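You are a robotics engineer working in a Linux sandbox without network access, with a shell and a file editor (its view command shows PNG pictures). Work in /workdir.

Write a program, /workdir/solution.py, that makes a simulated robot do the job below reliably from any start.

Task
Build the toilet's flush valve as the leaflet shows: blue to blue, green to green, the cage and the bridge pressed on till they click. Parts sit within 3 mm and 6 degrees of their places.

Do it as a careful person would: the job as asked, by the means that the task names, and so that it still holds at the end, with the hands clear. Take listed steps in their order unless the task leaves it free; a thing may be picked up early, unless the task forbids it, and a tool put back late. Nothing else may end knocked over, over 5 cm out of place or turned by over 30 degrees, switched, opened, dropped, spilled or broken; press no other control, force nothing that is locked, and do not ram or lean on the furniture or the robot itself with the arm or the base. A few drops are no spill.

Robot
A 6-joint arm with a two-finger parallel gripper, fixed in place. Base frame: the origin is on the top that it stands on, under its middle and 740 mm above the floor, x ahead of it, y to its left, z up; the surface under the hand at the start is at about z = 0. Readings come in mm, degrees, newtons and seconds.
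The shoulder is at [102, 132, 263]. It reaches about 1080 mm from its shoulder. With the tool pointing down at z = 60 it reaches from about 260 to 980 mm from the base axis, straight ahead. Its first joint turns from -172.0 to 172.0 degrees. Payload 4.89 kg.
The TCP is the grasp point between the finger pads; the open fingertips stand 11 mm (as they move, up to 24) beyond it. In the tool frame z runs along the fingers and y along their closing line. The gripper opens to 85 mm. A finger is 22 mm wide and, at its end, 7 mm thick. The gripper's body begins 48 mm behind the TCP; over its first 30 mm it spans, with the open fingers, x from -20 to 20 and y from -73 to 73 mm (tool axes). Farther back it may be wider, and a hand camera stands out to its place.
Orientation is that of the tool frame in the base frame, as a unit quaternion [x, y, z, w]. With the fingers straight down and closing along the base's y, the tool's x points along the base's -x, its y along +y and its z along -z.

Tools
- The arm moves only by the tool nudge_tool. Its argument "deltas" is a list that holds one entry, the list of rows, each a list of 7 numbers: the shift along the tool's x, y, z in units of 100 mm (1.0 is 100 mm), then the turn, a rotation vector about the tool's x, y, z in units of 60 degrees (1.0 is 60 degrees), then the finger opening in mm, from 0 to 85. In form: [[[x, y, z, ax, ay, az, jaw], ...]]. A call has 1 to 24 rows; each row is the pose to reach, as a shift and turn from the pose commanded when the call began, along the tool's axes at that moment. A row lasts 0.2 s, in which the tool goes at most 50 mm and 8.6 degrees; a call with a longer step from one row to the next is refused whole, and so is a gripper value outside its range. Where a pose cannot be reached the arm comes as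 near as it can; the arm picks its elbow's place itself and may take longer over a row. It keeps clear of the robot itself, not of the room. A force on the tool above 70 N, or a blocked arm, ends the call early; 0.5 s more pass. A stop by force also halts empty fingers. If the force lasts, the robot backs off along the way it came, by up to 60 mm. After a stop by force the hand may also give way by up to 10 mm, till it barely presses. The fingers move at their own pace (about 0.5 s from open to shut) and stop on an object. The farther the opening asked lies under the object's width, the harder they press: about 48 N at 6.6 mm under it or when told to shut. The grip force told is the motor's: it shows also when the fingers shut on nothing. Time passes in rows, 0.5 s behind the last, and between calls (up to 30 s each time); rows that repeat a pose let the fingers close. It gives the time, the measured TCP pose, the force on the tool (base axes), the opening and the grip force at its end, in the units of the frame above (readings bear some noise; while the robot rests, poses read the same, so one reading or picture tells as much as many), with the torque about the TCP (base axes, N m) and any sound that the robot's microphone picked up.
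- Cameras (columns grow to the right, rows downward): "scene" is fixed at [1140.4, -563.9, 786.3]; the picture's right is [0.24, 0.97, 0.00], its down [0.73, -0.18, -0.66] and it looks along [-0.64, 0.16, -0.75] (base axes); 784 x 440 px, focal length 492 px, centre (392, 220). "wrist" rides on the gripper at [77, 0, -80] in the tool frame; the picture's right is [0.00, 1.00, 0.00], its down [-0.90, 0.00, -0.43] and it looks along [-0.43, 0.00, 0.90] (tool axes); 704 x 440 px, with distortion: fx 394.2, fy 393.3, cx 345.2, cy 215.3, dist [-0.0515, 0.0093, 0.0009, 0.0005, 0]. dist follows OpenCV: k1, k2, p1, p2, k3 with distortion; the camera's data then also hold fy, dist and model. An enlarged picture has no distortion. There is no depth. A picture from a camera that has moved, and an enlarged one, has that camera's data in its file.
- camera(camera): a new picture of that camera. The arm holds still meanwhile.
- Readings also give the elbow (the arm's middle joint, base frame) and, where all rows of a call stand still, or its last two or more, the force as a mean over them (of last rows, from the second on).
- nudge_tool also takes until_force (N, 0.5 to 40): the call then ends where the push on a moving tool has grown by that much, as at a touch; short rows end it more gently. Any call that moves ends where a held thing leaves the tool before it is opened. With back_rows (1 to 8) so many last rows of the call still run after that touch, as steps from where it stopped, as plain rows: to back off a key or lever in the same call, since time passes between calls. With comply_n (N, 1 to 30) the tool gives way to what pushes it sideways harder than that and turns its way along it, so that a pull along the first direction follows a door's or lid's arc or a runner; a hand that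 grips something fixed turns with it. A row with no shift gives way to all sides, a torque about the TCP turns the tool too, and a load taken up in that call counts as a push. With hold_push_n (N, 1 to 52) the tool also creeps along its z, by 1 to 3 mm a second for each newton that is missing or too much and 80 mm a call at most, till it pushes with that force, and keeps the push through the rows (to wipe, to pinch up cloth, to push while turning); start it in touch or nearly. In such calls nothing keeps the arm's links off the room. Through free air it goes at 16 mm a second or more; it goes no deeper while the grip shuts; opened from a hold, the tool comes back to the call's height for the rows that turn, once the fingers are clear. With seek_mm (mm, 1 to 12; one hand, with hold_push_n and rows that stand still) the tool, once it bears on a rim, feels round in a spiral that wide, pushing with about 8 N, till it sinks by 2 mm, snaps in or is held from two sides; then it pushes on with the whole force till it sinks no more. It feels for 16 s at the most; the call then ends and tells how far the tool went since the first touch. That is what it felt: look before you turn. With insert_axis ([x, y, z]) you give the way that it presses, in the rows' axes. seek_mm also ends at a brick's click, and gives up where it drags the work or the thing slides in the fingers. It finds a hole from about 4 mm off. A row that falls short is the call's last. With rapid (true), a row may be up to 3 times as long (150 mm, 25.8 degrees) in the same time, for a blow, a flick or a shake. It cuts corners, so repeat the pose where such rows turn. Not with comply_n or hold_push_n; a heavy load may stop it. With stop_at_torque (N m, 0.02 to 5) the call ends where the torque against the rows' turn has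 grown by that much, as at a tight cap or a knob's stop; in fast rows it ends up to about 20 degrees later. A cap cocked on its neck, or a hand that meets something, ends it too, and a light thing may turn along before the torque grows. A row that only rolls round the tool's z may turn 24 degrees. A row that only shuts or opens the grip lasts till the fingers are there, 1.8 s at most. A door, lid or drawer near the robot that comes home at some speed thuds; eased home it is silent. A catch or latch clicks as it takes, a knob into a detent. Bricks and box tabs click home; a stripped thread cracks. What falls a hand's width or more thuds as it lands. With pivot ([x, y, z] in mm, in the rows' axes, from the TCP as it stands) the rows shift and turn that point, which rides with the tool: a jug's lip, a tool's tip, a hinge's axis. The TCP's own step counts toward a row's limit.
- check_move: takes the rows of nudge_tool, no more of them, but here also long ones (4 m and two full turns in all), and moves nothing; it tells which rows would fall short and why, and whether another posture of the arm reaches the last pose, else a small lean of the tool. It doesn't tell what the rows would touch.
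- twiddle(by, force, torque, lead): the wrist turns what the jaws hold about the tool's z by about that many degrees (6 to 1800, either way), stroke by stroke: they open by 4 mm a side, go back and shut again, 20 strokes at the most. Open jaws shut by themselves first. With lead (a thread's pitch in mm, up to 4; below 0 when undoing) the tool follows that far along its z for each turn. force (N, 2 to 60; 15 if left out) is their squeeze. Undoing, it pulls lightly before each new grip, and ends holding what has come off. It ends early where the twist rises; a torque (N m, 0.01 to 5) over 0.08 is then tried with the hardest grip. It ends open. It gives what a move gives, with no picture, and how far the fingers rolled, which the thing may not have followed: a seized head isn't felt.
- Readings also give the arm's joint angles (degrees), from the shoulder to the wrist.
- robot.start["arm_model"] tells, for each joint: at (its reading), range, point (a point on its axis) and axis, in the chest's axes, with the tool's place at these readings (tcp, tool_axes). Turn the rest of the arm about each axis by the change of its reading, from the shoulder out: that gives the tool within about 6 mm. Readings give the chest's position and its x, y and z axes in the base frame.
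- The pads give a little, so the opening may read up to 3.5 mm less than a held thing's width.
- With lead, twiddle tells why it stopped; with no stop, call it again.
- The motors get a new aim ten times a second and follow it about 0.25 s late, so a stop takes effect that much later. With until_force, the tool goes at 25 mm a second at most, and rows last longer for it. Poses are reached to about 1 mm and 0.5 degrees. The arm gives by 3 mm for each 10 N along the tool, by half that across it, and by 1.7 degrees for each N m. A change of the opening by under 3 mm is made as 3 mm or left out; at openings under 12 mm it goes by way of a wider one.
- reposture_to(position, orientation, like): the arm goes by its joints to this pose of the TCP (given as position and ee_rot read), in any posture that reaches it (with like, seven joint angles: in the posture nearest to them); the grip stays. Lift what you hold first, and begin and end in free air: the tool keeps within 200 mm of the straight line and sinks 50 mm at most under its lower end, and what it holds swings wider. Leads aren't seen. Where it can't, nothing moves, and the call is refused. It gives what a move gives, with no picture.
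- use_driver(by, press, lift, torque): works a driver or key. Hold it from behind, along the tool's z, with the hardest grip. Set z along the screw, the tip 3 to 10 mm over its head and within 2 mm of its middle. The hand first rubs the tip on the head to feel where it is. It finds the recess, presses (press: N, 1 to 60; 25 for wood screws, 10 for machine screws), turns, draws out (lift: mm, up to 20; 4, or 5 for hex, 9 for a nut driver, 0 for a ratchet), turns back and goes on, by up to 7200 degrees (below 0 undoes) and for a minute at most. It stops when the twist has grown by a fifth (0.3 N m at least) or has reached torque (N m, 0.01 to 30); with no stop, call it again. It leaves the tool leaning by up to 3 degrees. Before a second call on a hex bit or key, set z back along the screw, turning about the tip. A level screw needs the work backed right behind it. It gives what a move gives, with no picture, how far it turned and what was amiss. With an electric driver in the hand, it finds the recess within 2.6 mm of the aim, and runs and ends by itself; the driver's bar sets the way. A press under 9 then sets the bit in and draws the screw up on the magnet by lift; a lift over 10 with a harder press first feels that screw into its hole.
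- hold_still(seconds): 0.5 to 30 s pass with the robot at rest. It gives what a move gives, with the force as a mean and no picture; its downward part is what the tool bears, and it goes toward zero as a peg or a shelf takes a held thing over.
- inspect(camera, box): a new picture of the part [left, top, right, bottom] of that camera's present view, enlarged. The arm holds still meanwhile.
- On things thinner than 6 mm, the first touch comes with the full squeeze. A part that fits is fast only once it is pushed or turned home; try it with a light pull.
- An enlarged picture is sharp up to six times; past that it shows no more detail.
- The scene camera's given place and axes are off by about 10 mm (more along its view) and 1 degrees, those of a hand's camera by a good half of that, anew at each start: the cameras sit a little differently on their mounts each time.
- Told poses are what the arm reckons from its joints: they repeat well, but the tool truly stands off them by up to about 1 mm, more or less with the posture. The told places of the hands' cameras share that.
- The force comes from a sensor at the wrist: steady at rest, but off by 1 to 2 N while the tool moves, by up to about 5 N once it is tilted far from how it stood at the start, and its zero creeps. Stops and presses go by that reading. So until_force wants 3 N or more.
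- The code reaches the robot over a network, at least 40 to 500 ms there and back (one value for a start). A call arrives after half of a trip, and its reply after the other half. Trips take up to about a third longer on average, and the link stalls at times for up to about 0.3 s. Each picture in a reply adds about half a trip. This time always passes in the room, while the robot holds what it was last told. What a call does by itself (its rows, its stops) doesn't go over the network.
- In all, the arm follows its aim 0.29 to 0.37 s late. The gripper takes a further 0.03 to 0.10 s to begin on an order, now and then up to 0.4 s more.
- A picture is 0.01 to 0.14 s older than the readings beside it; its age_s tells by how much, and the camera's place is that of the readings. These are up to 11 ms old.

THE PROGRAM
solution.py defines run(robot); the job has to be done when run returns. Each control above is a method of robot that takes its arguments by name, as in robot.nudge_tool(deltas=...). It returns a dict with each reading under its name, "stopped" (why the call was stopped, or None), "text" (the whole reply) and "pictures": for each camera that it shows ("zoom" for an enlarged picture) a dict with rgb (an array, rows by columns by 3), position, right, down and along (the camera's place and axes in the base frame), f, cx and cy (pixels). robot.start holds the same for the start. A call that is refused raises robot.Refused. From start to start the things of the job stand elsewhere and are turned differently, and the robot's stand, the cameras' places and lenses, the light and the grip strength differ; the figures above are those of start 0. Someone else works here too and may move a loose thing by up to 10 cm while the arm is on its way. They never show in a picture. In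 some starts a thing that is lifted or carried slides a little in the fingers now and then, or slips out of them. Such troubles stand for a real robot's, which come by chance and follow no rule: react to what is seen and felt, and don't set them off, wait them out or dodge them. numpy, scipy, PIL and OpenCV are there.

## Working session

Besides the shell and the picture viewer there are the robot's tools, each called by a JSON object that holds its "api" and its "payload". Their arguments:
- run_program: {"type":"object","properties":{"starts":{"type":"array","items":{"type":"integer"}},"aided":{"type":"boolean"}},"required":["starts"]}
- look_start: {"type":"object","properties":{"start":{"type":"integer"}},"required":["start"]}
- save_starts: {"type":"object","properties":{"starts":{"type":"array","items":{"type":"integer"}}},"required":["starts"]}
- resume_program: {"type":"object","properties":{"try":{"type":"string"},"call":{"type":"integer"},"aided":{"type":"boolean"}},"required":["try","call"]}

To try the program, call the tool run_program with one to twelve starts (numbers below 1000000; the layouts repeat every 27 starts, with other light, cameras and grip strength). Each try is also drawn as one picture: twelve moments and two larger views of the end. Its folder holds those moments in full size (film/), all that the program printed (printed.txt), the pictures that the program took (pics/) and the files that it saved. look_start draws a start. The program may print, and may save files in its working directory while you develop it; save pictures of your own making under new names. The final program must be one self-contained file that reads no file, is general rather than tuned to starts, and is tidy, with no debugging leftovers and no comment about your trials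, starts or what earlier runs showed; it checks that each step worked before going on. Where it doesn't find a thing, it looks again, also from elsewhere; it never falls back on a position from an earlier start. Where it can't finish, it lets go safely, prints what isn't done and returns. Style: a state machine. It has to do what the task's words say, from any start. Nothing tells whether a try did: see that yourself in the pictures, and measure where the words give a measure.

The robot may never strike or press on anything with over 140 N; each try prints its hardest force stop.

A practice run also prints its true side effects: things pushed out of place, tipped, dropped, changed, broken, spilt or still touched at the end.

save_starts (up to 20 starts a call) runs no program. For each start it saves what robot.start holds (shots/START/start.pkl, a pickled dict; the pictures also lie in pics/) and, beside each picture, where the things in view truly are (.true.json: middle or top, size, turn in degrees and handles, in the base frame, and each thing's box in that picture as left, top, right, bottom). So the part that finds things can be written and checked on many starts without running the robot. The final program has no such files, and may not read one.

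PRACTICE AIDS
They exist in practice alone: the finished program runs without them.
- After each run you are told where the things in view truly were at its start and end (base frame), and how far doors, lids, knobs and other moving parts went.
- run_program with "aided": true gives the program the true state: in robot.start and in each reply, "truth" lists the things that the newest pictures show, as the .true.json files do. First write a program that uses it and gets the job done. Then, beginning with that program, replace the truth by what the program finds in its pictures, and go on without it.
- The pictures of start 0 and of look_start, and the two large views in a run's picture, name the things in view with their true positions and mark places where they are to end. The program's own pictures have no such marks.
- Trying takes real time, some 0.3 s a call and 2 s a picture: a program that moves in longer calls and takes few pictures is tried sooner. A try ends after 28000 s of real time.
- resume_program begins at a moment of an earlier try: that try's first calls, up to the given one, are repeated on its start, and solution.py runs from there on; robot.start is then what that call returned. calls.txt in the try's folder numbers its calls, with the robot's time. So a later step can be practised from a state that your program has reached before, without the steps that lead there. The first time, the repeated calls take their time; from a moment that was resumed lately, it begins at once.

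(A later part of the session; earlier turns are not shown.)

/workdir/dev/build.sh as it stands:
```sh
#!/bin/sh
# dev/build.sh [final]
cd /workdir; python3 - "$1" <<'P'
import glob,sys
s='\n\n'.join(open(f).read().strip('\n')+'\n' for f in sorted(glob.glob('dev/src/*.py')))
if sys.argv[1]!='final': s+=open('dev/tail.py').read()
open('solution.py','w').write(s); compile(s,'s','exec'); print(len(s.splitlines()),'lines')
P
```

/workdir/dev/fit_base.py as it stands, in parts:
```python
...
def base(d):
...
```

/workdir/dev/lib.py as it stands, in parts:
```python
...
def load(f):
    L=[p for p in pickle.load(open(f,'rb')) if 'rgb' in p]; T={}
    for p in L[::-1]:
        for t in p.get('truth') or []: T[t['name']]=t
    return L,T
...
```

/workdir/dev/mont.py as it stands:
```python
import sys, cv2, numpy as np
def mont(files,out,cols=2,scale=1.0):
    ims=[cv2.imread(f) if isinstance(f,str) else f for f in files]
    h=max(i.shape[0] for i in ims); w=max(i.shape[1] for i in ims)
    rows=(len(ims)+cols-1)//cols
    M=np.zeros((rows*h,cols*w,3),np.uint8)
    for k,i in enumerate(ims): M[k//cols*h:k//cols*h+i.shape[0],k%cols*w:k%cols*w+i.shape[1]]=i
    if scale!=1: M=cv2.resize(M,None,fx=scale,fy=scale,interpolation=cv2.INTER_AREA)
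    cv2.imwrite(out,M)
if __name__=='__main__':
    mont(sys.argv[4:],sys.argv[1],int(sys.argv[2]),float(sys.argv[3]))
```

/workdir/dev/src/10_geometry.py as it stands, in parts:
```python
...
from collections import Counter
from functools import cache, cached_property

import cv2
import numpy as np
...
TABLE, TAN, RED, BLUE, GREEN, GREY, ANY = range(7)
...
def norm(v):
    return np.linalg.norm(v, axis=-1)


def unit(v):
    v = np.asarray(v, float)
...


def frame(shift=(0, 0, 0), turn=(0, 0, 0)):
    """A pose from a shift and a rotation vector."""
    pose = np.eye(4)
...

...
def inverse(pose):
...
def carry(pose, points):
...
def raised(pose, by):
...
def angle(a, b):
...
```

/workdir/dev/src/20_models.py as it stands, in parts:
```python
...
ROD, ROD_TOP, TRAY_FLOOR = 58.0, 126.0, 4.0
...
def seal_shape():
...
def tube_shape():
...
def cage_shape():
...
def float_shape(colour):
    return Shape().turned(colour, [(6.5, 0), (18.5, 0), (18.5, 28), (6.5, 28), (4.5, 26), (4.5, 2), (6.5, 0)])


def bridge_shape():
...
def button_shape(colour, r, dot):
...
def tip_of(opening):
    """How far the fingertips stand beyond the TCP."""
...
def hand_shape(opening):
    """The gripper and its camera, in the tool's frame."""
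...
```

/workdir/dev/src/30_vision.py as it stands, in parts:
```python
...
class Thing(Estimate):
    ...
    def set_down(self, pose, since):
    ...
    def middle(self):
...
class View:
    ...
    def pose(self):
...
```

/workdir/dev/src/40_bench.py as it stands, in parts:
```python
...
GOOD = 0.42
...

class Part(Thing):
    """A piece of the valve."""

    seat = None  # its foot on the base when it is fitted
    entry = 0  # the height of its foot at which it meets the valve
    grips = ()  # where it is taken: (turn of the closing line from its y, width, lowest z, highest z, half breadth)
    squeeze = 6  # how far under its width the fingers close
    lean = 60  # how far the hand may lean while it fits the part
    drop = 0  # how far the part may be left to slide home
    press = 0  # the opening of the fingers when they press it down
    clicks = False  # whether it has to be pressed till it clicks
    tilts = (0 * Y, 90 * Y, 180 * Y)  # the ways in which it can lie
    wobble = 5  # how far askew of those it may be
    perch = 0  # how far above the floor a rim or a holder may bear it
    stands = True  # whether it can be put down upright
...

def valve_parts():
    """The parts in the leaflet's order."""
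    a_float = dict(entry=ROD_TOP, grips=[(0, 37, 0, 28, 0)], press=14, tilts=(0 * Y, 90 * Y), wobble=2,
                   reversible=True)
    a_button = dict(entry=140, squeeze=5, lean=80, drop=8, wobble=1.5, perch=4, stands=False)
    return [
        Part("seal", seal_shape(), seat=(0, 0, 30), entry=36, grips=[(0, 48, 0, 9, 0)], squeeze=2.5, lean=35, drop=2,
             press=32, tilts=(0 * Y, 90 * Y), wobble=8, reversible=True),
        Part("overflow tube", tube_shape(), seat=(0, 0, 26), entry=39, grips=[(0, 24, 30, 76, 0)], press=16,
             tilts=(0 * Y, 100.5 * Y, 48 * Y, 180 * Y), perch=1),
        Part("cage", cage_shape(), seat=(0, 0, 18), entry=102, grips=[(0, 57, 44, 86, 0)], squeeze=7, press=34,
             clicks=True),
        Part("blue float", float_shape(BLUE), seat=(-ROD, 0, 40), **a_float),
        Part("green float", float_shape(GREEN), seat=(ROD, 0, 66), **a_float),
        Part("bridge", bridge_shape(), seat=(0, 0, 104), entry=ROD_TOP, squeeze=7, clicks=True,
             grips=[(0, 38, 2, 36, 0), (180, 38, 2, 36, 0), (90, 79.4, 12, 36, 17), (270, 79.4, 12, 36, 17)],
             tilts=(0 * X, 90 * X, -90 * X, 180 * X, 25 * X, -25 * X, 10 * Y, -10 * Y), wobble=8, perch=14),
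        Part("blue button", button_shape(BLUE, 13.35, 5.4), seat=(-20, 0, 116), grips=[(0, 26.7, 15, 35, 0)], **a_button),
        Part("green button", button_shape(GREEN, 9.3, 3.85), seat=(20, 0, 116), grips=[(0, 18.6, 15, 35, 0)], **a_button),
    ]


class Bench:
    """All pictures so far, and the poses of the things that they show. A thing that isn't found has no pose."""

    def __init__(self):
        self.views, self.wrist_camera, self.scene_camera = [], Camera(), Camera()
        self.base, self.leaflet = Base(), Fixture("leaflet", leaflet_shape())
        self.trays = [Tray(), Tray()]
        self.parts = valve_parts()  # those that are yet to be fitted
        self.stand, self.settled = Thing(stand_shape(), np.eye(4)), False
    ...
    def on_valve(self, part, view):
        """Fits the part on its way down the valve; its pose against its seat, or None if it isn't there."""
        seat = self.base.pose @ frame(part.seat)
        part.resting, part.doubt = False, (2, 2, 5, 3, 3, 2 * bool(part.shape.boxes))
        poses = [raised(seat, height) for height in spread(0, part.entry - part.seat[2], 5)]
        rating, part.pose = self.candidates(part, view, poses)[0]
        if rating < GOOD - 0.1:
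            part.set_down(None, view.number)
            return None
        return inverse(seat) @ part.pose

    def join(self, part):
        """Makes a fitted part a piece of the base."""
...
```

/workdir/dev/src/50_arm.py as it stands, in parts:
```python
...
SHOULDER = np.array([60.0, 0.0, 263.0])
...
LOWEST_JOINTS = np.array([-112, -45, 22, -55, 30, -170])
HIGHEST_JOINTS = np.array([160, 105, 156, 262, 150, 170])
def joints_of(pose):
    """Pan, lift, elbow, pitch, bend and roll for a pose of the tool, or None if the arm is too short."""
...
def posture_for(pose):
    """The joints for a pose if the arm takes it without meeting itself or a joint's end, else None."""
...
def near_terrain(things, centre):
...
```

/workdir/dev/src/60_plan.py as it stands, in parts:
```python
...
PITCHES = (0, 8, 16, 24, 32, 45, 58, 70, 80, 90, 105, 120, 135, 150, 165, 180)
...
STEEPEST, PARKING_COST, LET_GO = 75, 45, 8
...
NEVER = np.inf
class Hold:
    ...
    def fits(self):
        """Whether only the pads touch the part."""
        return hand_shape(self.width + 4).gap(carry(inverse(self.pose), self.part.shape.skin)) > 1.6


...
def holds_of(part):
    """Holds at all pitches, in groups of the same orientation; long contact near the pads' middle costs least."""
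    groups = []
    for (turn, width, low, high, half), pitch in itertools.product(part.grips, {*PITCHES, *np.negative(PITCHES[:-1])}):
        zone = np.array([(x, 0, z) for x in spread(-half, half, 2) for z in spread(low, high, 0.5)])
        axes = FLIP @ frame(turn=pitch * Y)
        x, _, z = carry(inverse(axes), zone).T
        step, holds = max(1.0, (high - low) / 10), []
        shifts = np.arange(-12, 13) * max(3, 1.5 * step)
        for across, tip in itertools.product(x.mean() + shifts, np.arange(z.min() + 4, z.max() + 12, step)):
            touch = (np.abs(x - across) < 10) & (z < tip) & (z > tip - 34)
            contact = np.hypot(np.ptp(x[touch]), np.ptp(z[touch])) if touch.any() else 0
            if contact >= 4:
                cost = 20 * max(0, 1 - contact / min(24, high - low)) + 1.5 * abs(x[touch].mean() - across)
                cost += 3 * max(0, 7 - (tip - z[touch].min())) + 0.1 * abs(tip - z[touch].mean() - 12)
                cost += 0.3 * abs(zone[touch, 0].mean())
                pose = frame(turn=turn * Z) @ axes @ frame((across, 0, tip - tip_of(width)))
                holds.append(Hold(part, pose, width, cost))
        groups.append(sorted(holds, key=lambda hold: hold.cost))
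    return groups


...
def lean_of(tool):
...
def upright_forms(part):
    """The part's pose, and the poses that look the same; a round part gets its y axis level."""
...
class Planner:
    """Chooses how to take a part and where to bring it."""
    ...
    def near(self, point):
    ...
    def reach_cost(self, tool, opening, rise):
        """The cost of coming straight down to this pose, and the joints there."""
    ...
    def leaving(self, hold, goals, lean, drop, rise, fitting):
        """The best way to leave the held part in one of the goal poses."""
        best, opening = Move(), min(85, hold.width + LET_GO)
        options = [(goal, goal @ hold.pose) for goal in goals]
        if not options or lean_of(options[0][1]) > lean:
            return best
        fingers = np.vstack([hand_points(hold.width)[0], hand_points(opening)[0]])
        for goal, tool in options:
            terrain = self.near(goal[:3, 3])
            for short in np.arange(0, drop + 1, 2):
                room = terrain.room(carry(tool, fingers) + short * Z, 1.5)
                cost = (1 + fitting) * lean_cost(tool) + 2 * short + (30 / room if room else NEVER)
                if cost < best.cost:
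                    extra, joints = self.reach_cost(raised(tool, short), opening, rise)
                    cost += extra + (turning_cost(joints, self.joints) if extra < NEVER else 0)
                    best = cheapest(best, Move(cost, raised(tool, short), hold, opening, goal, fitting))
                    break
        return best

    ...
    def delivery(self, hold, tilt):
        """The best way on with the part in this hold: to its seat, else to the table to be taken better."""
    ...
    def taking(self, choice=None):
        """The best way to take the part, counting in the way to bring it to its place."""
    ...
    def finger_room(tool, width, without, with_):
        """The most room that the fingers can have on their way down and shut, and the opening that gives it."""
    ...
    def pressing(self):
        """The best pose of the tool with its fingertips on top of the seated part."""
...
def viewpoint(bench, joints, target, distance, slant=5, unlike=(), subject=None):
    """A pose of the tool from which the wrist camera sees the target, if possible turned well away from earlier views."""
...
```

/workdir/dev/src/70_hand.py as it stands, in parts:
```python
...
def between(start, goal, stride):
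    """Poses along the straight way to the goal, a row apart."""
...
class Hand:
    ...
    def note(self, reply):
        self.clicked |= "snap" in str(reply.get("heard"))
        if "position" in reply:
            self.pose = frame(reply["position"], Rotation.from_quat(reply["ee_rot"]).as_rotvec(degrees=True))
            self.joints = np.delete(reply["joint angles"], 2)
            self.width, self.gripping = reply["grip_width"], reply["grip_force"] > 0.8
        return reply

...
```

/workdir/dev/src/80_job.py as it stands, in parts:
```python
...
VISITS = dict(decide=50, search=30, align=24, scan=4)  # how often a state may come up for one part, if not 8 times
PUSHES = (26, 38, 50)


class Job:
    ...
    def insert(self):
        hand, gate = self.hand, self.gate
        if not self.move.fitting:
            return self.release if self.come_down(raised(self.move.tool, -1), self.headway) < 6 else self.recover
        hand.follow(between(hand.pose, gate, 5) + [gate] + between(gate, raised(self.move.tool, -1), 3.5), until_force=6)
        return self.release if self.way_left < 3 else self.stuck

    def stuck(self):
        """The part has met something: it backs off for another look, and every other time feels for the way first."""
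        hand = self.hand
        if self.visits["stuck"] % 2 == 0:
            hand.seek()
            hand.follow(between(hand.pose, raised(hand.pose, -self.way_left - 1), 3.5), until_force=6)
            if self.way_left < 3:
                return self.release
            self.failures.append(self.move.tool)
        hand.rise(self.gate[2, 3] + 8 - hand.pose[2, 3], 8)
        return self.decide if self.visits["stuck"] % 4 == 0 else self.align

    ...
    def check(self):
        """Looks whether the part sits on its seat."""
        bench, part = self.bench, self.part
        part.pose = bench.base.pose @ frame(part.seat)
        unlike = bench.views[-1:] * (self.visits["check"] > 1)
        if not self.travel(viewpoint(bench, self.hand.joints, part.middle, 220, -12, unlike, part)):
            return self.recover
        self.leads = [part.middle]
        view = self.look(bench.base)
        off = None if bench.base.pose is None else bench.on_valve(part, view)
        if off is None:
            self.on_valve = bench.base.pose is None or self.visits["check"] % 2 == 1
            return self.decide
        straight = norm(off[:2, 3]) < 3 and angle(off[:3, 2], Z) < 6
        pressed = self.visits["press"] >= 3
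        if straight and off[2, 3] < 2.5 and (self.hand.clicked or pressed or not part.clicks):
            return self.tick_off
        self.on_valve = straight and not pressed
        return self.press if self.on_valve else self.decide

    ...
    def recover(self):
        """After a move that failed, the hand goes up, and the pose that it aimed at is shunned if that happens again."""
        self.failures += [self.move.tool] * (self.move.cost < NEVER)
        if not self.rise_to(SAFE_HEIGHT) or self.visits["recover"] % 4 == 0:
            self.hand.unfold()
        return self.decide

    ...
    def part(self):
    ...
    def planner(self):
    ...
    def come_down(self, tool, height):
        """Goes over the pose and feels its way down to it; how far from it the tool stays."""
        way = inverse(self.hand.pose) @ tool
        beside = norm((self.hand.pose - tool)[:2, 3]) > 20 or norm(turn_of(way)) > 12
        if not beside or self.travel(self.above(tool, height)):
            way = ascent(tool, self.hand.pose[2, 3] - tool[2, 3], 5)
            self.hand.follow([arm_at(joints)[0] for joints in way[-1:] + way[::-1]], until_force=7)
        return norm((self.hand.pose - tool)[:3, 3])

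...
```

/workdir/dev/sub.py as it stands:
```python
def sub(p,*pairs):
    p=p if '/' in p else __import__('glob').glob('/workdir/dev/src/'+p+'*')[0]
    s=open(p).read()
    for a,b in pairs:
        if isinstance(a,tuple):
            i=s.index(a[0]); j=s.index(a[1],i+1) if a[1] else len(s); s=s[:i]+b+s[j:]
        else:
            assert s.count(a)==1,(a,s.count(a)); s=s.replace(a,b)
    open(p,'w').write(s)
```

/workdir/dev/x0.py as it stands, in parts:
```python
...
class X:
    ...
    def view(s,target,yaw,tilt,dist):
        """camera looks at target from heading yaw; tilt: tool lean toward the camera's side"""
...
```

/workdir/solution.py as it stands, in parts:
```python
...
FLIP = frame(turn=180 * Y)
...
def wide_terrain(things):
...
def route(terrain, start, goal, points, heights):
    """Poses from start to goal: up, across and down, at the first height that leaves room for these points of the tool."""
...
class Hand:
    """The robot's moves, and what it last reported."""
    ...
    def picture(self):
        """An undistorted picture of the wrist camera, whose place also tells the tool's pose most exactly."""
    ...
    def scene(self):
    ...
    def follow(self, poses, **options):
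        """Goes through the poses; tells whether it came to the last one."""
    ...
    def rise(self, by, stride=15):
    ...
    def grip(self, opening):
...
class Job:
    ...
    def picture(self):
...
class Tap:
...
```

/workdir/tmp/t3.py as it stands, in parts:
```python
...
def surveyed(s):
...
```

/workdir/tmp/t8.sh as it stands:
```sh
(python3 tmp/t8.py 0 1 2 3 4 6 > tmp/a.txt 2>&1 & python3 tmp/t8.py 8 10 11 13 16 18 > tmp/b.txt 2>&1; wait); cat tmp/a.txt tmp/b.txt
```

View /workdir/tmp/v1.png

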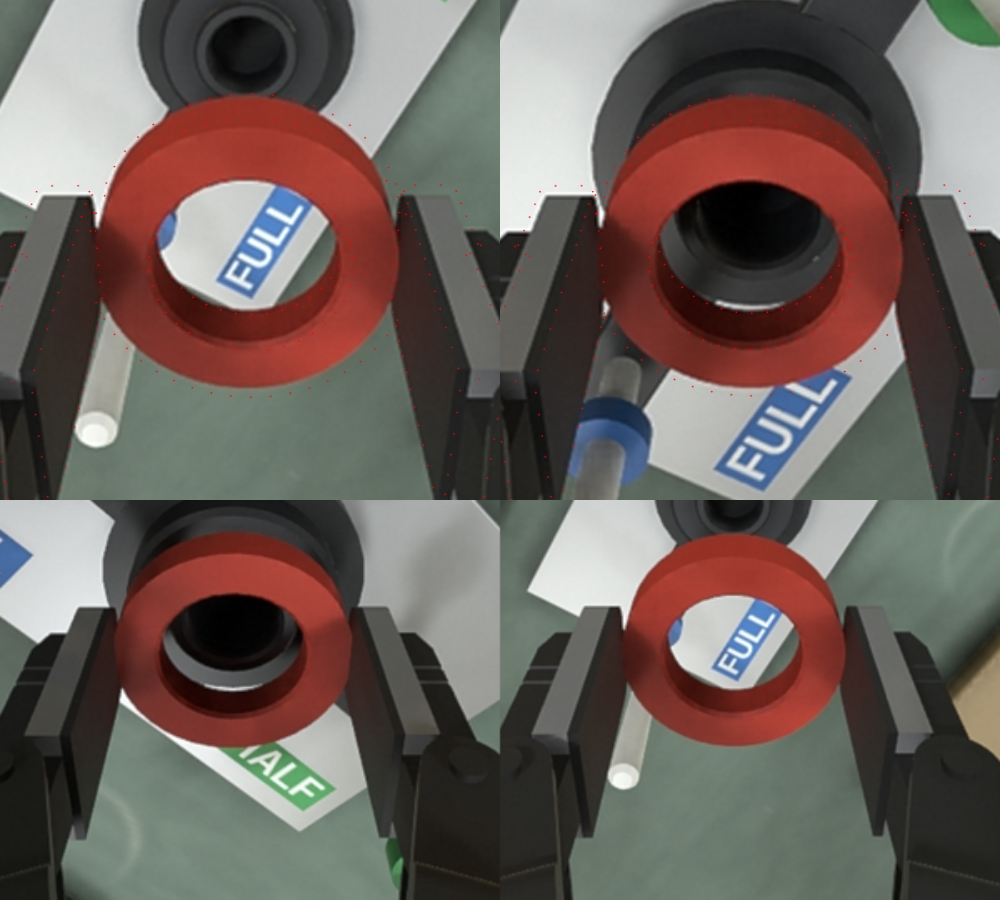

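```bash
cd /workdir; cat > tmp/e.py <<'E'
exec(open('/workdir/dev/sub.py').read())
sub('20',("(18.5, 0), (18.5, 28)","(19, 0), (19, 28)"))
sub('40',("""    grips = ()  # where it is taken: (turn of the closing line from its y, width, lowest z, highest z, half breadth)
""","""    grips = ()  # where it can be taken
"""),
 ('''class Part(Thing):''','''class Grip(NamedTuple):
    """Two opposite faces of a part, from a low to a high z and half a breadth to each side."""

    width: float
    low: float
    high: float
    half: float = 0
    turn: float = 0  # of the closing line from the part's y
    offset: float = 0  # of the fingers' middle along the closing line


class Part(Thing):'''),
 (('''def valve_parts():''','''class Bench:'''),'''def valve_parts():
    """The parts in the leaflet's order. The seal is taken by its wall, so that it stays round."""
    a_float = dict(entry=ROD_TOP, grips=[Grip(37, 0, 28)], press=14, tilts=(0 * Y, 90 * Y), wobble=2, reversible=True)
    a_button = dict(entry=140, squeeze=5, lean=80, drop=8, wobble=1.5, perch=4, stands=False)
    return [
        Part("seal", seal_shape(), seat=(0, 0, 30), entry=36, grips=[Grip(13.8, 0, 9, offset=s * 17.1) for s in (-1, 1)],
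             squeeze=5, lean=20, drop=3, press=32, tilts=(0 * Y, 90 * Y), wobble=8, reversible=True),
        Part("overflow tube", tube_shape(), seat=(0, 0, 26), entry=39, grips=[Grip(24, 30, 76)], press=16,
             tilts=(0 * Y, 100.5 * Y, 48 * Y, 180 * Y), perch=1),
        Part("cage", cage_shape(), seat=(0, 0, 18), entry=102, grips=[Grip(57, 44, 86)], squeeze=7, press=34, clicks=True),
        Part("blue float", float_shape(BLUE), seat=(-ROD, 0, 40), **a_float),
        Part("green float", float_shape(GREEN), seat=(ROD, 0, 66), **a_float),
        Part("bridge", bridge_shape(), seat=(0, 0, 104), entry=ROD_TOP, squeeze=7, clicks=True,
             grips=[Grip(38, 2, 36, turn=turn) for turn in (0, 180)] + [Grip(79.4, 12, 36, 17, turn) for turn in (90, 270)],
             tilts=(0 * X, 90 * X, -90 * X, 180 * X, 25 * X, -25 * X, 10 * Y, -10 * Y), wobble=8, perch=14),
        Part("blue button", button_shape(BLUE, 13.35, 5.4), seat=(-20, 0, 116), grips=[Grip(26.7, 15, 35)], **a_button),
        Part("green button", button_shape(GREEN, 9.3, 3.85), seat=(20, 0, 116), grips=[Grip(18.6, 15, 35)], **a_button),
    ]


'''),
 ('''        part.resting, part.doubt = False, (2, 2, 5, 3, 3, 2 * bool(part.shape.boxes))
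''','''        part.resting, part.doubt = False, (0.3, 0.3, 5, 3, 3, 1 * bool(part.shape.boxes))
'''),
 ('''        if rating < GOOD - 0.1:
            part.set_down(None, view.number)
            return None
        return inverse(seat) @ part.pose
''','''        part.set_down(part.pose if rating > GOOD - 0.1 else None, part.since)
        part.resting = part.pose is None
        return None if part.pose is None else inverse(seat) @ part.pose
'''))
sub('10',("from functools import cache, cached_property\n","from functools import cache, cached_property\nfrom typing import NamedTuple\n"))
sub('60',("hand_shape(self.width + 4)","hand_shape(self.width + 5.5)"),
 ("    for (turn, width, low, high, half), pitch in itertools.product(part.grips, {*PITCHES, *np.negative(PITCHES[:-1])}):",
  "    for grip, pitch in itertools.product(part.grips, {*PITCHES, *np.negative(PITCHES[:-1])}):\n        width, low, high, half, turn, offset = grip"),
 ("axes @ frame((across, 0, tip - tip_of(width)))","axes @ frame((across, offset, tip - tip_of(width)))"),
 ('''            for short in np.arange(0, drop + 1, 2):
                room = terrain.room(carry(tool, fingers) + short * Z, 1.5)''','''            for short in range(drop + 1):
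                room = terrain.room(carry(tool, fingers) + short * Z, -0.3)'''))
sub('80',('''between(gate, raised(self.move.tool, -1), 3.5), until_force=6)''','''between(gate, raised(self.move.tool, -1.5), 3.5), until_force=FIRM)'''),
 ('''-self.way_left - 1), 3.5), until_force=6)''','''-self.way_left - 1.5), 3.5), until_force=FIRM)'''),
 ("until_force=7)","until_force=LIGHT)"),
 ("PUSHES = (26, 38, 50)\n","LIGHT, FIRM, PUSHES = 7, 12, (26, 38, 50)  # newtons: a touch, a part sliding home, and a click\n"),
 ('''        self.failures += [self.move.tool] * (self.move.cost < NEVER)
''','''        if self.move.tool is not None:
            self.failures.append(self.move.tool)
'''),
 ('''        if straight and off[2, 3] < 2.5 and''','''        if straight and abs(off[2, 3]) < 2.5 and'''),
 ('''        self.on_valve = straight and not pressed
''','''        self.on_valve = straight and not pressed and self.planner().pressing().cost < NEVER
'''))
sub('70',('''reply["grip_force"] > 0.8''','''reply["grip_force"] > 2'''))
E
python3 tmp/e.py; cat > tmp/t10.py <<'E'
# planner on the true start poses of the seal
exec(open('/workdir/dev/lib.py').read())
import json
for s in range(20):
    T={}
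    for f in glob.glob(f'/workdir/shots/{s}/pics/*.true.json'):
        j=json.load(open(f)); j=j if isinstance(j,list) else j.get('things',j)
        for t in j: T[t['name']]=t
    if 'valve seal' not in T: print(s,'unseen'); continue
    t=T['valve seal']; print(s,round(np.hypot(t['centre'][0]-60,t['centre'][1])),t['tilt'],t['foot_top_z'],end=' | ')
E
python3 tmp/t10.py; echo; cat > tmp/t8.py <<'E'
__name__='x'; exec(open('/workdir/tmp/t3.py').read())
N=int(sys.argv[1])
for s in map(int,sys.argv[2:]):
    poses=pickle.load(open(f'tmp/b{s}.pkl','rb')); b,T=surveyed(s)
    for p,x in zip(b.parts,poses): p.pose=x
    q=posture_for(viewpoint(b,np.array([0,0,100,100,90,0.]),b.base.middle,300)); line=f'{s:2}'
    for p in b.parts[:N]:
        if p.pose is None: line+='| none'; continue
        t0=time.time(); P=Planner(b,p,q); m=P.taking()
        if m.cost<NEVER:
            d=P.deliveries[m.hold]; line+=f"|{m.cost:3.0f} {lean_of(m.tool):2.0f}>{lean_of(d.tool):2.0f}{'' if d.fitting else 'P' if d.goal[2,2]>.5 else 'L'} h{m.hold.cost:.0f} {time.time()-t0:.0f}s"
            if N==1: line+=f" open{m.opening} tip{carry(m.hold.pose,tip_of(14)*Z)} short{(d.tool-d.goal@m.hold.pose)[2,3]:.1f}"
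        else: line+=f'| NEVER {time.time()-t0:.0f}s'
        b.join(p)
    print(line,flush=True)
E
echo '(python3 tmp/t8.py $1 0 1 2 3 4 6 > tmp/a.txt 2>&1 & python3 tmp/t8.py $1 8 10 11 13 16 18 > tmp/b.txt 2>&1; wait); cat tmp/a.txt tmp/b.txt' > tmp/t8.sh; sh tmp/t8.sh 1
```

```text
0 935 0 [4.0, 13.0] | 1 376 0 [4.0, 13.0] | 2 311 0 [4.0, 13.0] | 3 371 0 [4.0, 13.0] | 4 960 0 [4.0, 13.0] | 5 435 0 [4.0, 13.0] | 6 377 0 [4.0, 13.0] | 7 420 0 [4.0, 13.0] | 8 875 0 [4.0, 13.0] | 9 363 0 [4.0, 13.0] | 10 268 0 [4.0, 13.0] | 11 313 0 [4.0, 13.0] | 12 351 0 [4.0, 13.0] | 13 360 0 [4.0, 13.0] | 14 351 0 [4.0, 13.0] | 15 386 0 [4.0, 13.0] | 16 308 0 [4.0, 13.0] | 17 345 0 [4.0, 13.0] | 18 345 0 [4.0, 13.0] | 19 384 0 [4.0, 13.0] | 
 0|143 33>32P h27 5s open27.8 tip[ -8.26 -17.1    8.27] short0.0
 1| NEVER 6s
 2| 68  2> 0 h12 4s open27.8 tip[ 0.  17.1  3. ] short3.0
 3| 57  2> 0 h12 5s open27.8 tip[  0.  -17.1   3. ] short3.0
 4|128 33>32P h27 5s open27.8 tip[-8.26 17.1   8.27] short0.0
 6| 57  1> 0 h12 5s open27.8 tip[ 0.  17.1  3. ] short3.0
 8| 56  2> 0 h12 4s open27.8 tip[ 0.  17.1  3. ] short3.0
10|120 32>32P h27 6s open27.8 tip[ -8.26 -17.1    8.27] short0.0
11| 63  1> 0 h12 4s open27.8 tip[ 0.  17.1  3. ] short3.0
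13|121 32>32P h27 9s open27.8 tip[-8.26 17.1   8.27] short0.0
16| 62  2> 0 h12 4s open27.8 tip[ 0.  17.1  3. ] short3.0
18| 71  2> 0 h12 4s open27.8 tip[ 0.  17.1  3. ] short3.0
```

```bash
cd /workdir; python3 - <<'E'
exec(open('/workdir/dev/sub.py').read())
sub('40',("lean=20, drop=3,","lean=20, drop=5,"))
E
cat > tmp/t9.py <<'E'
__name__='x'; exec(open('/workdir/tmp/t3.py').read())
def why(b,p,q=np.array([0,0,100,100,90,0.]),most=125):
    P=Planner(b,p,q); print(p.name,'r',round(norm(p.middle[:2]-(60,0))),'z',p.middle[2].round(1),'tilt',round(angle(p.pose[:3,2],Z)),'axis.out',round(p.pose[:3,2]@unit(p.middle-SHOULDER*X),2))
    wo,wi=P.near(p.middle),near_terrain(P.others+[p],p.middle); R={}
    for form,holds in itertools.product(upright_forms(p),holds_of(p)):
        t=form@holds[0].pose
        if lean_of(t)>=STEEPEST or abs(t[2,1])>=.6 or lean_of(holds[0].pose)>most: continue
        c=R.setdefault((int(round(lean_of(holds[0].pose))),int(round(lean_of(t)/8)*8)),Counter())
        for h in holds:
            t=form@h.pose; j=posture_for(t)
            if not h.fits: continue
            if j is None:
                k=joints_of(t); c['far' if k is None else 'lim%d'%np.argmax((k<LOWEST_JOINTS)|(k>HIGHEST_JOINTS))]+=1; continue
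            room,o=P.finger_room(t,h.width,wo,wi)
            c['room' if not room else 'reach' if P.reach_cost(t,o,60)[0]==NEVER else 'deliv' if P.delivery(h,90).cost==NEVER else 'OK' if P.delivery(h,90).fitting else 'park']+=1
    print('  ',*[f'{k}{dict(c)}'.replace("'",'').replace(': ','') for k,c in sorted(R.items())][-22:])
for a in sys.argv[1:]:
    s,i=map(int,a.split(':')); b,T=surveyed(s); poses=pickle.load(open(f'tmp/b{s}.pkl','rb'))
    for p,x in zip(b.parts,poses): p.pose=x
    for p in b.parts[:i]: b.join(p)
    why(b,b.parts[0],most=20 if i==0 else 125)
E
python3 tmp/t9.py 0:0 1:0 4:0 10:0 13:0
```

```text
seal r 935 z 8.1 tilt 1 axis.out -0.0
   (0, 0){far336, lim2240} (8, 8){} (16, 16){}
seal r 376 z 9.0 tilt 2 axis.out -0.01
   (0, 0){room540, lim536} (8, 8){} (16, 16){}
seal r 961 z 8.7 tilt 1 axis.out -0.0
   (0, 0){far576} (8, 8){} (16, 16){}
seal r 268 z 8.5 tilt 1 axis.out 0.03
   (0, 0){lim2576} (8, 8){} (16, 16){}
seal r 360 z 8.3 tilt 0 axis.out 0.02
   (0, 0){room459, OK51, reach30, lim536} (8, 8){} (16, 16){}
```

```bash
cd /workdir; cat > dev/x4.py <<'E'


def run(robot):
    tap=Tap(robot); h=Hand(tap); T=tap.truth; out=[]
    def say(tag):
        r=[c[2] for c in tap.log if 'grip_width' in c[2]][-1]; out.append(f"{tag} z{r['position'][2]} w{r['grip_width']} f{r['grip_force']} {str(r.get('stopped'))[:36]}")
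    def pic(tag):
        h.picture(); t=T['valve seal']; out.append(f"  {tag} {t['centre']} {t['size']} tilt{t['tilt']} tool{np.round(h.pose[:3,3],1).tolist()}")
    def go(goal): h.follow(route(wide_terrain([]),h.pose,goal,np.zeros((1,3)),(200,)))
    def down(goal,f=7): h.follow(between(h.pose,goal,4),until_force=f)
    def pose(p,yaw,off=0): return frame(p,yaw*Z)@FLIP@frame((0,off,0))
    try:
        h.scene(); c=np.array(T['valve seal']['centre'],float); b=T['flush valve base']; B=np.array([*b['centre'][:2],0.]); wall=c[1]>0 or c[0]>300
        others=[np.array(T[n]['centre']) for n in ('valve cage','overflow tube')]; off=17.1*wall
        def room(y): return min(norm((carry(pose(c,y,off),(0,k*35,0))-o)[:2]) for o in others for k in(1,-1)) if posture_for(pose(c,y,off)) is not None else 0
        yaw=max(range(0,360,15),key=room); by=min([b['yaw']+90,b['yaw']-90],key=lambda y:abs(joints_of(pose(B+60*Z,y))[5]))
        if wall:
            h.opening=28; G=pose((*c[:2],13-5+24.2),yaw,off); go(raised(G,90)); pic('hover'); down(G); say('down'); h.grip(8); say('grip'); h.rise(60,8); say('up'); pic('held')
            S=pose(B+(39-5+24.2)*Z,by,off); go(raised(S,110)); say('carried'); down(raised(S,14)); pic('gate'); down(raised(S,-1),10); say('in'); pic('in'); h.grip(22); h.rise(60); pic('end')
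        else:
            h.opening=66; G=pose((*c[:2],13-7+21.5),yaw); go(raised(G,90)); down(G); h.grip(42); say('grip42'); h.rise(60,8); say('up'); pic('held42')
            for w in (38,34): h.grip(w); say('grip%d'%w); h.grip(w); say('again'); pic('held%d'%w)
            S=pose(B+(39-7+22.5)*Z,by); go(raised(S,110)); say('carried'); down(raised(S,14)); pic('gate'); down(raised(S,6.5),10); say('in'); pic('in'); h.grip(56); pic('open'); h.rise(60); pic('end')
    finally:
        print('\n'.join(out)); pickle.dump((tap.log,[]),open('log.pkl','wb'))
E
dev/build.sh; cat dev/x4.py >> solution.py; python3 - <<'E'
import json,glob
for s in (1,7):
    for t in json.load(open(glob.glob(f'/workdir/shots/{s}/pics/*scene*.true.json')[0])):
        if 'seal' in t['name']: print(s,t['centre'])
E
```

```text
1802 linesTraceback (most recent call last):
  File "<stdin>", line 4, in <module>
TypeError: string indices must be integers, not 'str'
```

{"api": "run_program", "payload": {"starts": [7,1], "aided": true}}

```text
start 7: the program ran to its end; ended at 41 s after 23 calls; force stops 0; side effects: none; picture: runs/013_start7/film.png
truly, at the start (base frame, mm): flush valve base middle [280.0, -524.0, 63.0], turned 4.0 degrees; valve seal middle [254.0, -373.0, 9.0], turned -86.0 degrees; overflow tube middle [314.0, -257.0, 42.0], turned -57.0 degrees; blue float middle [257.0, -800.0, 18.0], turned 127.0 degrees; green float middle [322.0, -740.0, 18.0], turned -20.0 degrees; large flush button middle [315.0, -837.0, 26.0], turned -91.0 degrees; small flush button middle [390.0, -790.0, 22.0], turned -172.0 degrees; valve cage middle [364.0, -370.0, 47.0], turned -86.0 degrees; button bridge middle [493.0, -821.0, 27.0], turned -160.0 degrees; valve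 body tray middle [300.0, -325.0, 9.0], turned -86.0 degrees; flush valve leaflet middle [572.0, -534.0, 133.0], turned -90.0 degrees; valve top tray middle [321.0, -777.0, 11.0], turned -91.0 degrees
truly, at the end (base frame, mm): flush valve base middle [187.0, -547.0, 63.0], turned 4.0 degrees; valve seal middle [254.0, -373.0, 9.0], turned -89.0 degrees; overflow tube middle [314.0, -257.0, 42.0], turned -57.0 degrees; blue float middle [257.0, -800.0, 18.0], turned 127.0 degrees; green float middle [322.0, -740.0, 18.0], turned -20.0 degrees; large flush button middle [315.0, -837.0, 26.0], turned -91.0 degrees; small flush button middle [390.0, -790.0, 22.0], turned -172.0 degrees; valve cage middle [364.0, -369.0, 47.0], turned -86.0 degrees; button bridge middle [493.0, -821.0, 27.0], turned -160.0 degrees; valve body tray middle [300.0, -324.0, 9.0], turned -86.0 degrees; flush valve leaflet middle [572.0, -534.0, 133.0], turned -90.0 degrees; valve top tray middle [321.0, -777.0, 11.0], turned -91.0 degrees
grip42 z28.1 w47.4 f33.7 None
up z55.7 w42.2 f0.0 stopped in row 4: the held thing lef
  held42 [254.0, -373.0, 9.0] [48.0, 48.0, 9.0] tilt0 tool[253.7, -372.4, 55.8]
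grip38 z55.7 w38.4 f0.0 None
again z55.7 w38.4 f0.0 None
  held38 [254.0, -373.0, 9.0] [48.0, 48.0, 9.0] tilt0 tool[253.7, -372.5, 55.9]
grip34 z55.7 w34.6 f0.1 None
again z55.7 w34.6 f0.0 None
  held34 [254.0, -373.0, 9.0] [48.0, 48.0, 9.0] tilt0 tool[253.7, -372.5, 55.9]
carried z164.7 w34.6 f0.1 None
  gate [254.0, -373.0, 9.0] [48.0, 48.0, 9.0] tilt0 tool[278.8, -523.5, 100.1]
in z98.8 w34.6 f0.1 stopped in row 3: the force on the t
  in [254.0, -373.0, 9.0] [48.0, 48.0, 9.0] tilt0 tool[279.1, -523.2, 98.5]
  open [254.0, -373.0, 9.0] [48.0, 48.0, 9.0] tilt0 tool[280.1, -523.1, 99.1]
  end [254.0, -373.0, 9.0] [48.0, 48.0, 9.0] tilt0 tool[279.3, -523.8, 158.7]

start 1: the program ran to its end; ended at 56 s after 25 calls; force stops 0; side effects: fv base is still touched; picture: runs/013_start1/film.png
truly, at the start (base frame, mm): flush valve base middle [145.0, -541.0, 63.0], turned -91.0 degrees; valve seal middle [171.0, -359.0, 9.0], turned -90.0 degrees; overflow tube middle [222.0, -257.0, 42.0], turned -151.0 degrees; blue float middle [150.0, -825.0, 18.0], turned -90.0 degrees; green float middle [201.0, -737.0, 18.0], turned -133.0 degrees; large flush button middle [220.0, -845.0, 26.0], turned -90.0 degrees; small flush button middle [297.0, -834.0, 22.0], turned -8.0 degrees; valve cage middle [296.0, -333.0, 33.0], turned 37.0 degrees; button bridge middle [296.0, -697.0, 31.0], turned -100.0 degrees; flush valve leaflet middle [477.0, -485.0, 133.0], turned -90.0 degrees; valve body tray middle [221.0, -314.0, 9.0], turned -90.0 degrees; valve top tray middle [225.0, -785.0, 11.0], turned -90.0 degrees
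truly, at the end (base frame, mm): flush valve base middle [146.0, -541.0, 119.0], turned -91.0 degrees; valve seal middle [171.0, -359.0, 9.0], turned -90.0 degrees; overflow tube middle [222.0, -257.0, 42.0], turned -151.0 degrees; blue float middle [150.0, -825.0, 18.0], turned -90.0 degrees; green float middle [201.0, -737.0, 18.0], turned -133.0 degrees; large flush button middle [220.0, -845.0, 26.0], turned -90.0 degrees; small flush button middle [297.0, -834.0, 22.0], turned -8.0 degrees; valve cage middle [295.0, -320.0, 33.0], turned 95.0 degrees; button bridge middle [296.0, -697.0, 31.0], turned -100.0 degrees; valve body tray middle [221.0, -314.0, 9.0], turned -90.0 degrees; valve top tray middle [225.0, -785.0, 11.0], turned -90.0 degrees; flush valve leaflet middle [477.0, -485.0, 133.0], turned -90.0 degrees
grip42 z27.8 w46.4 f29.0 None
up z87.2 w41.2 f2.8 None
  held42 [171.0, -359.0, 65.0] [48.0, 48.0, 9.0] tilt1 tool[171.7, -358.3, 87.3]
grip38 z87.1 w37.2 f0.1 stopped in row 2: the held thing lef
again z87.1 w37.2 f0.1 None
  held38 [171.0, -359.0, 9.0] [48.0, 48.0, 9.0] tilt0 tool[171.7, -358.3, 87.3]
grip34 z87.0 w34.0 f0.0 None
again z87.0 w34.0 f0.2 None
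  held34 [171.0, -359.0, 9.0] [48.0, 48.0, 9.0] tilt0 tool[171.7, -358.3, 87.3]
carried z163.8 w34.0 f0.0 None
  gate [171.0, -359.0, 9.0] [48.0, 48.0, 9.0] tilt0 tool[145.2, -541.0, 83.3]
in z83.0 w34.0 f0.1 stopped in row 3: the force on the t
  in [171.0, -359.0, 9.0] [48.0, 48.0, 9.0] tilt0 tool[145.6, -541.1, 83.2]
  open [171.0, -359.0, 9.0] [48.0, 48.0, 9.0] tilt0 tool[145.8, -540.6, 83.1]
  end [171.0, -359.0, 9.0] [48.0, 48.0, 9.0] tilt0 tool[146.3, -540.9, 139.0]
```

```bash
cd /workdir; python3 - <<'E'
exec(open('/workdir/dev/sub.py').read())
sub('dev/x4.py',(("        h.scene(); c=","    finally:"),'''        h.scene(); c=np.array(T['valve seal']['centre'],float); off=17.1; far=np.hypot(c[0]-60,c[1])>900
        others=[np.array(T[n]['centre']) for n in ('valve cage','overflow tube')]
        def grasp(y,o,roll): return pose((*c[:2],13-5),y,o)@frame(turn=roll*X)@frame(-24.2*Z)
        def room(y,o,roll): return min(norm((carry(grasp(y,o,roll),(0,k*35,0))-t)[:2]) for t in others for k in(1,-1)) if all(posture_for(raised(grasp(y,o,roll),k)) is not None for k in (0,60)) else 0
        y,off,roll=max([(y,o,-np.sign(o)*14*far*sg) for y in range(0,360,15) for o in (off,-off) for sg in (1,)],key=lambda a:room(*a)); G=grasp(y,off,roll); out.append(f'{y} {off} {roll} {room(y,off,roll):.0f} tips{carry(G,[(0,-7*np.sign(off),24.2),(0,7*np.sign(off),24.2)])[:,2].round(1)}')
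        h.opening=28; go(raised(G,60)); pic('hover'); down(G); say('down'); h.grip(8); say('grip'); h.grip(8); say('again'); h.rise(60,8); say('up'); pic('held')
        def seat():
            b=T['flush valve base']; B=np.array([*b['centre'][:2],0.]); by=min([b['yaw'],b['yaw']+180],key=lambda y:abs(joints_of(pose(B+60*Z,y))[5])); return pose(B+(39-5+24.2)*Z,by,off)
        go(raised(seat(),110)); say('carried'); pic('over'); go(raised(seat(),110)); S=seat(); down(raised(S,14)); pic('gate'); down(raised(S,-1),10); say('in'); pic('in'); h.grip(22); h.rise(60); pic('end')
'''))
E
dev/build.sh; cat dev/x4.py >> solution.py
```

```text
1802 lines
```

{"api": "run_program", "payload": {"starts": [7,1,4], "aided": true}}

```text
start 7: the program ran to its end; ended at 36 s after 19 calls; force stops 0; side effects: none; picture: runs/014_start7/film.png
truly, at the start (base frame, mm): flush valve base middle [280.0, -524.0, 63.0], turned 4.0 degrees; valve seal middle [254.0, -373.0, 9.0], turned -86.0 degrees; overflow tube middle [314.0, -257.0, 42.0], turned -57.0 degrees; blue float middle [257.0, -800.0, 18.0], turned 127.0 degrees; green float middle [322.0, -740.0, 18.0], turned -20.0 degrees; large flush button middle [315.0, -837.0, 26.0], turned -91.0 degrees; small flush button middle [390.0, -790.0, 22.0], turned -172.0 degrees; valve cage middle [364.0, -370.0, 47.0], turned -86.0 degrees; button bridge middle [493.0, -821.0, 27.0], turned -160.0 degrees; valve body tray middle [300.0, -325.0, 9.0], turned -86.0 degrees; flush valve leaflet middle [572.0, -534.0, 133.0], turned -90.0 degrees; valve top tray middle [321.0, -777.0, 11.0], turned -91.0 degrees
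truly, at the end (base frame, mm): flush valve base middle [280.0, -524.0, 63.0], turned 4.0 degrees; valve seal middle [280.0, -524.0, 35.0], turned -82.0 degrees; overflow tube middle [314.0, -263.0, 42.0], turned -58.0 degrees; blue float middle [257.0, -800.0, 18.0], turned 127.0 degrees; green float middle [322.0, -740.0, 18.0], turned -20.0 degrees; large flush button middle [315.0, -837.0, 26.0], turned -91.0 degrees; small flush button middle [390.0, -790.0, 22.0], turned -172.0 degrees; valve cage middle [364.0, -373.0, 47.0], turned -86.0 degrees; button bridge middle [493.0, -821.0, 27.0], turned -160.0 degrees; valve body tray middle [302.0, -324.0, 9.0], turned -86.0 degrees; valve top tray middle [321.0, -777.0, 11.0], turned -91.0 degrees; flush valve leaflet middle [572.0, -534.0, 133.0], turned -90.0 degrees
0 -17.1 0.0 111 tips[8. 8.]
  hover [254.0, -373.0, 9.0] [48.0, 48.0, 9.0] tilt0 tool[253.8, -390.0, 92.7]
down z33.5 w28.5 f0.7 None
grip z34.1 w13.1 f30.6 None
again z34.1 w13.1 f30.5 None
up z92.1 w13.1 f30.6 None
  held [254.0, -373.0, 66.0] [48.0, 48.0, 9.0] tilt0 tool[254.0, -389.5, 92.3]
carried z168.1 w13.1 f30.3 None
  over [280.0, -524.0, 142.0] [48.0, 48.0, 9.0] tilt1 tool[280.6, -541.1, 168.2]
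  gate [280.0, -524.0, 46.0] [48.0, 48.0, 9.0] tilt0 tool[280.6, -540.7, 72.0]
in z60.6 w13.1 f30.4 None
  in [280.0, -524.0, 35.0] [48.0, 48.0, 9.0] tilt0 tool[281.3, -541.1, 60.5]
  end [280.0, -524.0, 35.0] [48.0, 48.0, 9.0] tilt0 tool[281.3, -541.0, 117.5]

start 1: the program ran to its end; ended at 44 s after 20 calls; force stops 0; side effects: none; picture: runs/014_start1/film.png
truly, at the start (base frame, mm): flush valve base middle [145.0, -541.0, 63.0], turned -91.0 degrees; valve seal middle [171.0, -359.0, 9.0], turned -90.0 degrees; overflow tube middle [222.0, -257.0, 42.0], turned -151.0 degrees; blue float middle [150.0, -825.0, 18.0], turned -90.0 degrees; green float middle [201.0, -737.0, 18.0], turned -133.0 degrees; large flush button middle [220.0, -845.0, 26.0], turned -90.0 degrees; small flush button middle [297.0, -834.0, 22.0], turned -8.0 degrees; valve cage middle [296.0, -333.0, 33.0], turned 37.0 degrees; button bridge middle [296.0, -697.0, 31.0], turned -100.0 degrees; flush valve leaflet middle [477.0, -485.0, 133.0], turned -90.0 degrees; valve body tray middle [221.0, -314.0, 9.0], turned -90.0 degrees; valve top tray middle [225.0, -785.0, 11.0], turned -90.0 degrees
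truly, at the end (base frame, mm): flush valve base middle [145.0, -541.0, 63.0], turned -91.0 degrees; valve seal middle [145.0, -541.0, 35.0], turned 116.0 degrees; overflow tube middle [220.0, -256.0, 42.0], turned -151.0 degrees; blue float middle [150.0, -825.0, 18.0], turned -90.0 degrees; green float middle [201.0, -737.0, 18.0], turned -133.0 degrees; large flush button middle [220.0, -845.0, 26.0], turned -90.0 degrees; small flush button middle [297.0, -834.0, 22.0], turned -8.0 degrees; button bridge middle [296.0, -697.0, 31.0], turned -100.0 degrees; valve body tray middle [220.0, -315.0, 9.0], turned -90.0 degrees; valve top tray middle [225.0, -785.0, 11.0], turned -90.0 degrees; flush valve leaflet middle [477.0, -485.0, 133.0], turned -90.0 degrees
60 17.1 -0.0 115 tips[8. 8.]
  hover [171.0, -359.0, 9.0] [48.0, 48.0, 9.0] tilt0 tool[157.0, -350.5, 92.3]
down z33.8 w27.6 f0.1 stopped in row 17: the force on the 
grip z34.2 w13.1 f33.2 None
again z34.2 w13.1 f33.3 None
up z93.1 w13.1 f33.4 None
  held [171.0, -360.0, 67.0] [48.0, 48.0, 9.0] tilt0 tool[156.3, -350.4, 93.0]
carried z168.6 w13.1 f33.1 None
  over [145.0, -542.0, 143.0] [48.0, 48.0, 9.0] tilt1 tool[162.3, -542.0, 168.4]
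  gate [145.0, -542.0, 46.0] [48.0, 48.0, 9.0] tilt1 tool[162.1, -541.8, 71.9]
in z60.4 w13.1 f32.9 stopped in row 5: the force on the t
  in [145.0, -541.0, 35.0] [48.0, 48.0, 9.0] tilt0 tool[162.8, -540.8, 60.5]
  end [145.0, -541.0, 35.0] [48.0, 48.0, 9.0] tilt0 tool[162.3, -540.8, 120.1]

start 4: the program crashed; ended at 1 s after 1 calls; force stops 0; side effects: none; picture: runs/014_start4/film.png
truly, at the start (base frame, mm): flush valve base middle [532.0, -438.0, 63.0], turned -122.0 degrees; valve seal middle [736.0, -682.0, 9.0], turned 54.0 degrees; overflow tube middle [760.0, -612.0, 42.0], turned -41.0 degrees; blue float middle [371.0, -230.0, 18.0], turned 135.0 degrees; green float middle [407.0, -317.0, 18.0], turned 72.0 degrees; large flush button middle [245.0, -321.0, 22.0], turned 60.0 degrees; small flush button middle [341.0, -339.0, 22.0], turned -110.0 degrees; valve cage middle [640.0, -614.0, 33.0], turned 8.0 degrees; button bridge middle [323.0, -432.0, 31.0], turned -42.0 degrees
truly, at the end (base frame, mm): flush valve base middle [532.0, -438.0, 63.0], turned -122.0 degrees; valve seal middle [736.0, -682.0, 9.0], turned 54.0 degrees; overflow tube middle [760.0, -612.0, 42.0], turned -41.0 degrees; blue float middle [371.0, -230.0, 18.0], turned 135.0 degrees; green float middle [407.0, -317.0, 18.0], turned 72.0 degrees; large flush button middle [245.0, -321.0, 22.0], turned 60.0 degrees; small flush button middle [341.0, -339.0, 22.0], turned -110.0 degrees; valve cage middle [640.0, -614.0, 33.0], turned 8.0 degrees; button bridge middle [323.0, -432.0, 31.0], turned -42.0 degrees
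0 17.1 -14.0 0 tips[6.3 9.7]
AttributeError: 'NoneType' object has no attribute 'radians'

The above exception was the direct cause of the following exception:

Traceback (most recent call last):
  File "solution.py", line 1820, in run
    h.opening=28; go(raised(G,60)); pic('hover'); down(G); say('down'); h.grip(8); say('grip'); h.grip(8); say('again'); h.rise(60,8); say('up'); pic('held')
                  ~~^^^^^^^^^^^^^^
  File "solution.py", line 1811, in go
    def go(goal): h.follow(route(wide_terrain([]),h.pose,goal,np.zeros((1,3)),(200,)))
                           ~~~~~^^^^^^^^^^^^^^^^^^^^^^^^^^^^^^^^^^^^^^^^^^^^^^^^^^^^^
  File "solution.py", line 1313, in route
    up, down = (ascent(end, height - carry(end, points)[:, 2].min()) for end in (start, goal))
    ^^^^^^^^
  File "solution.py", line 1313, in <genexpr>
    up, down = (ascent(end, height - carry(end, points)[:, 2].min()) for end in (start, goal))
                ~~~~~~^^^^^^^^^^^^^^^^^^^^^^^^^^^^^^^^^^^^^^^^^^^^^^
  File "solution.py", line 1288, in ascent
    while arm_at(way[-1])[0][2, 3] < pose[2, 3] + rise - 1 and way[-1][1] > 0:
          ~~~~~~^^^^^^^^^
  File "solution.py", line 942, in arm_at
    pan, lift, elbow, pitch, bend, roll = np.radians(joints)
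                                          ~~~~~~~~~~^^^^^^^^
TypeError: loop of ufunc does not support argument 0 of type NoneType which has no callable radians method
```

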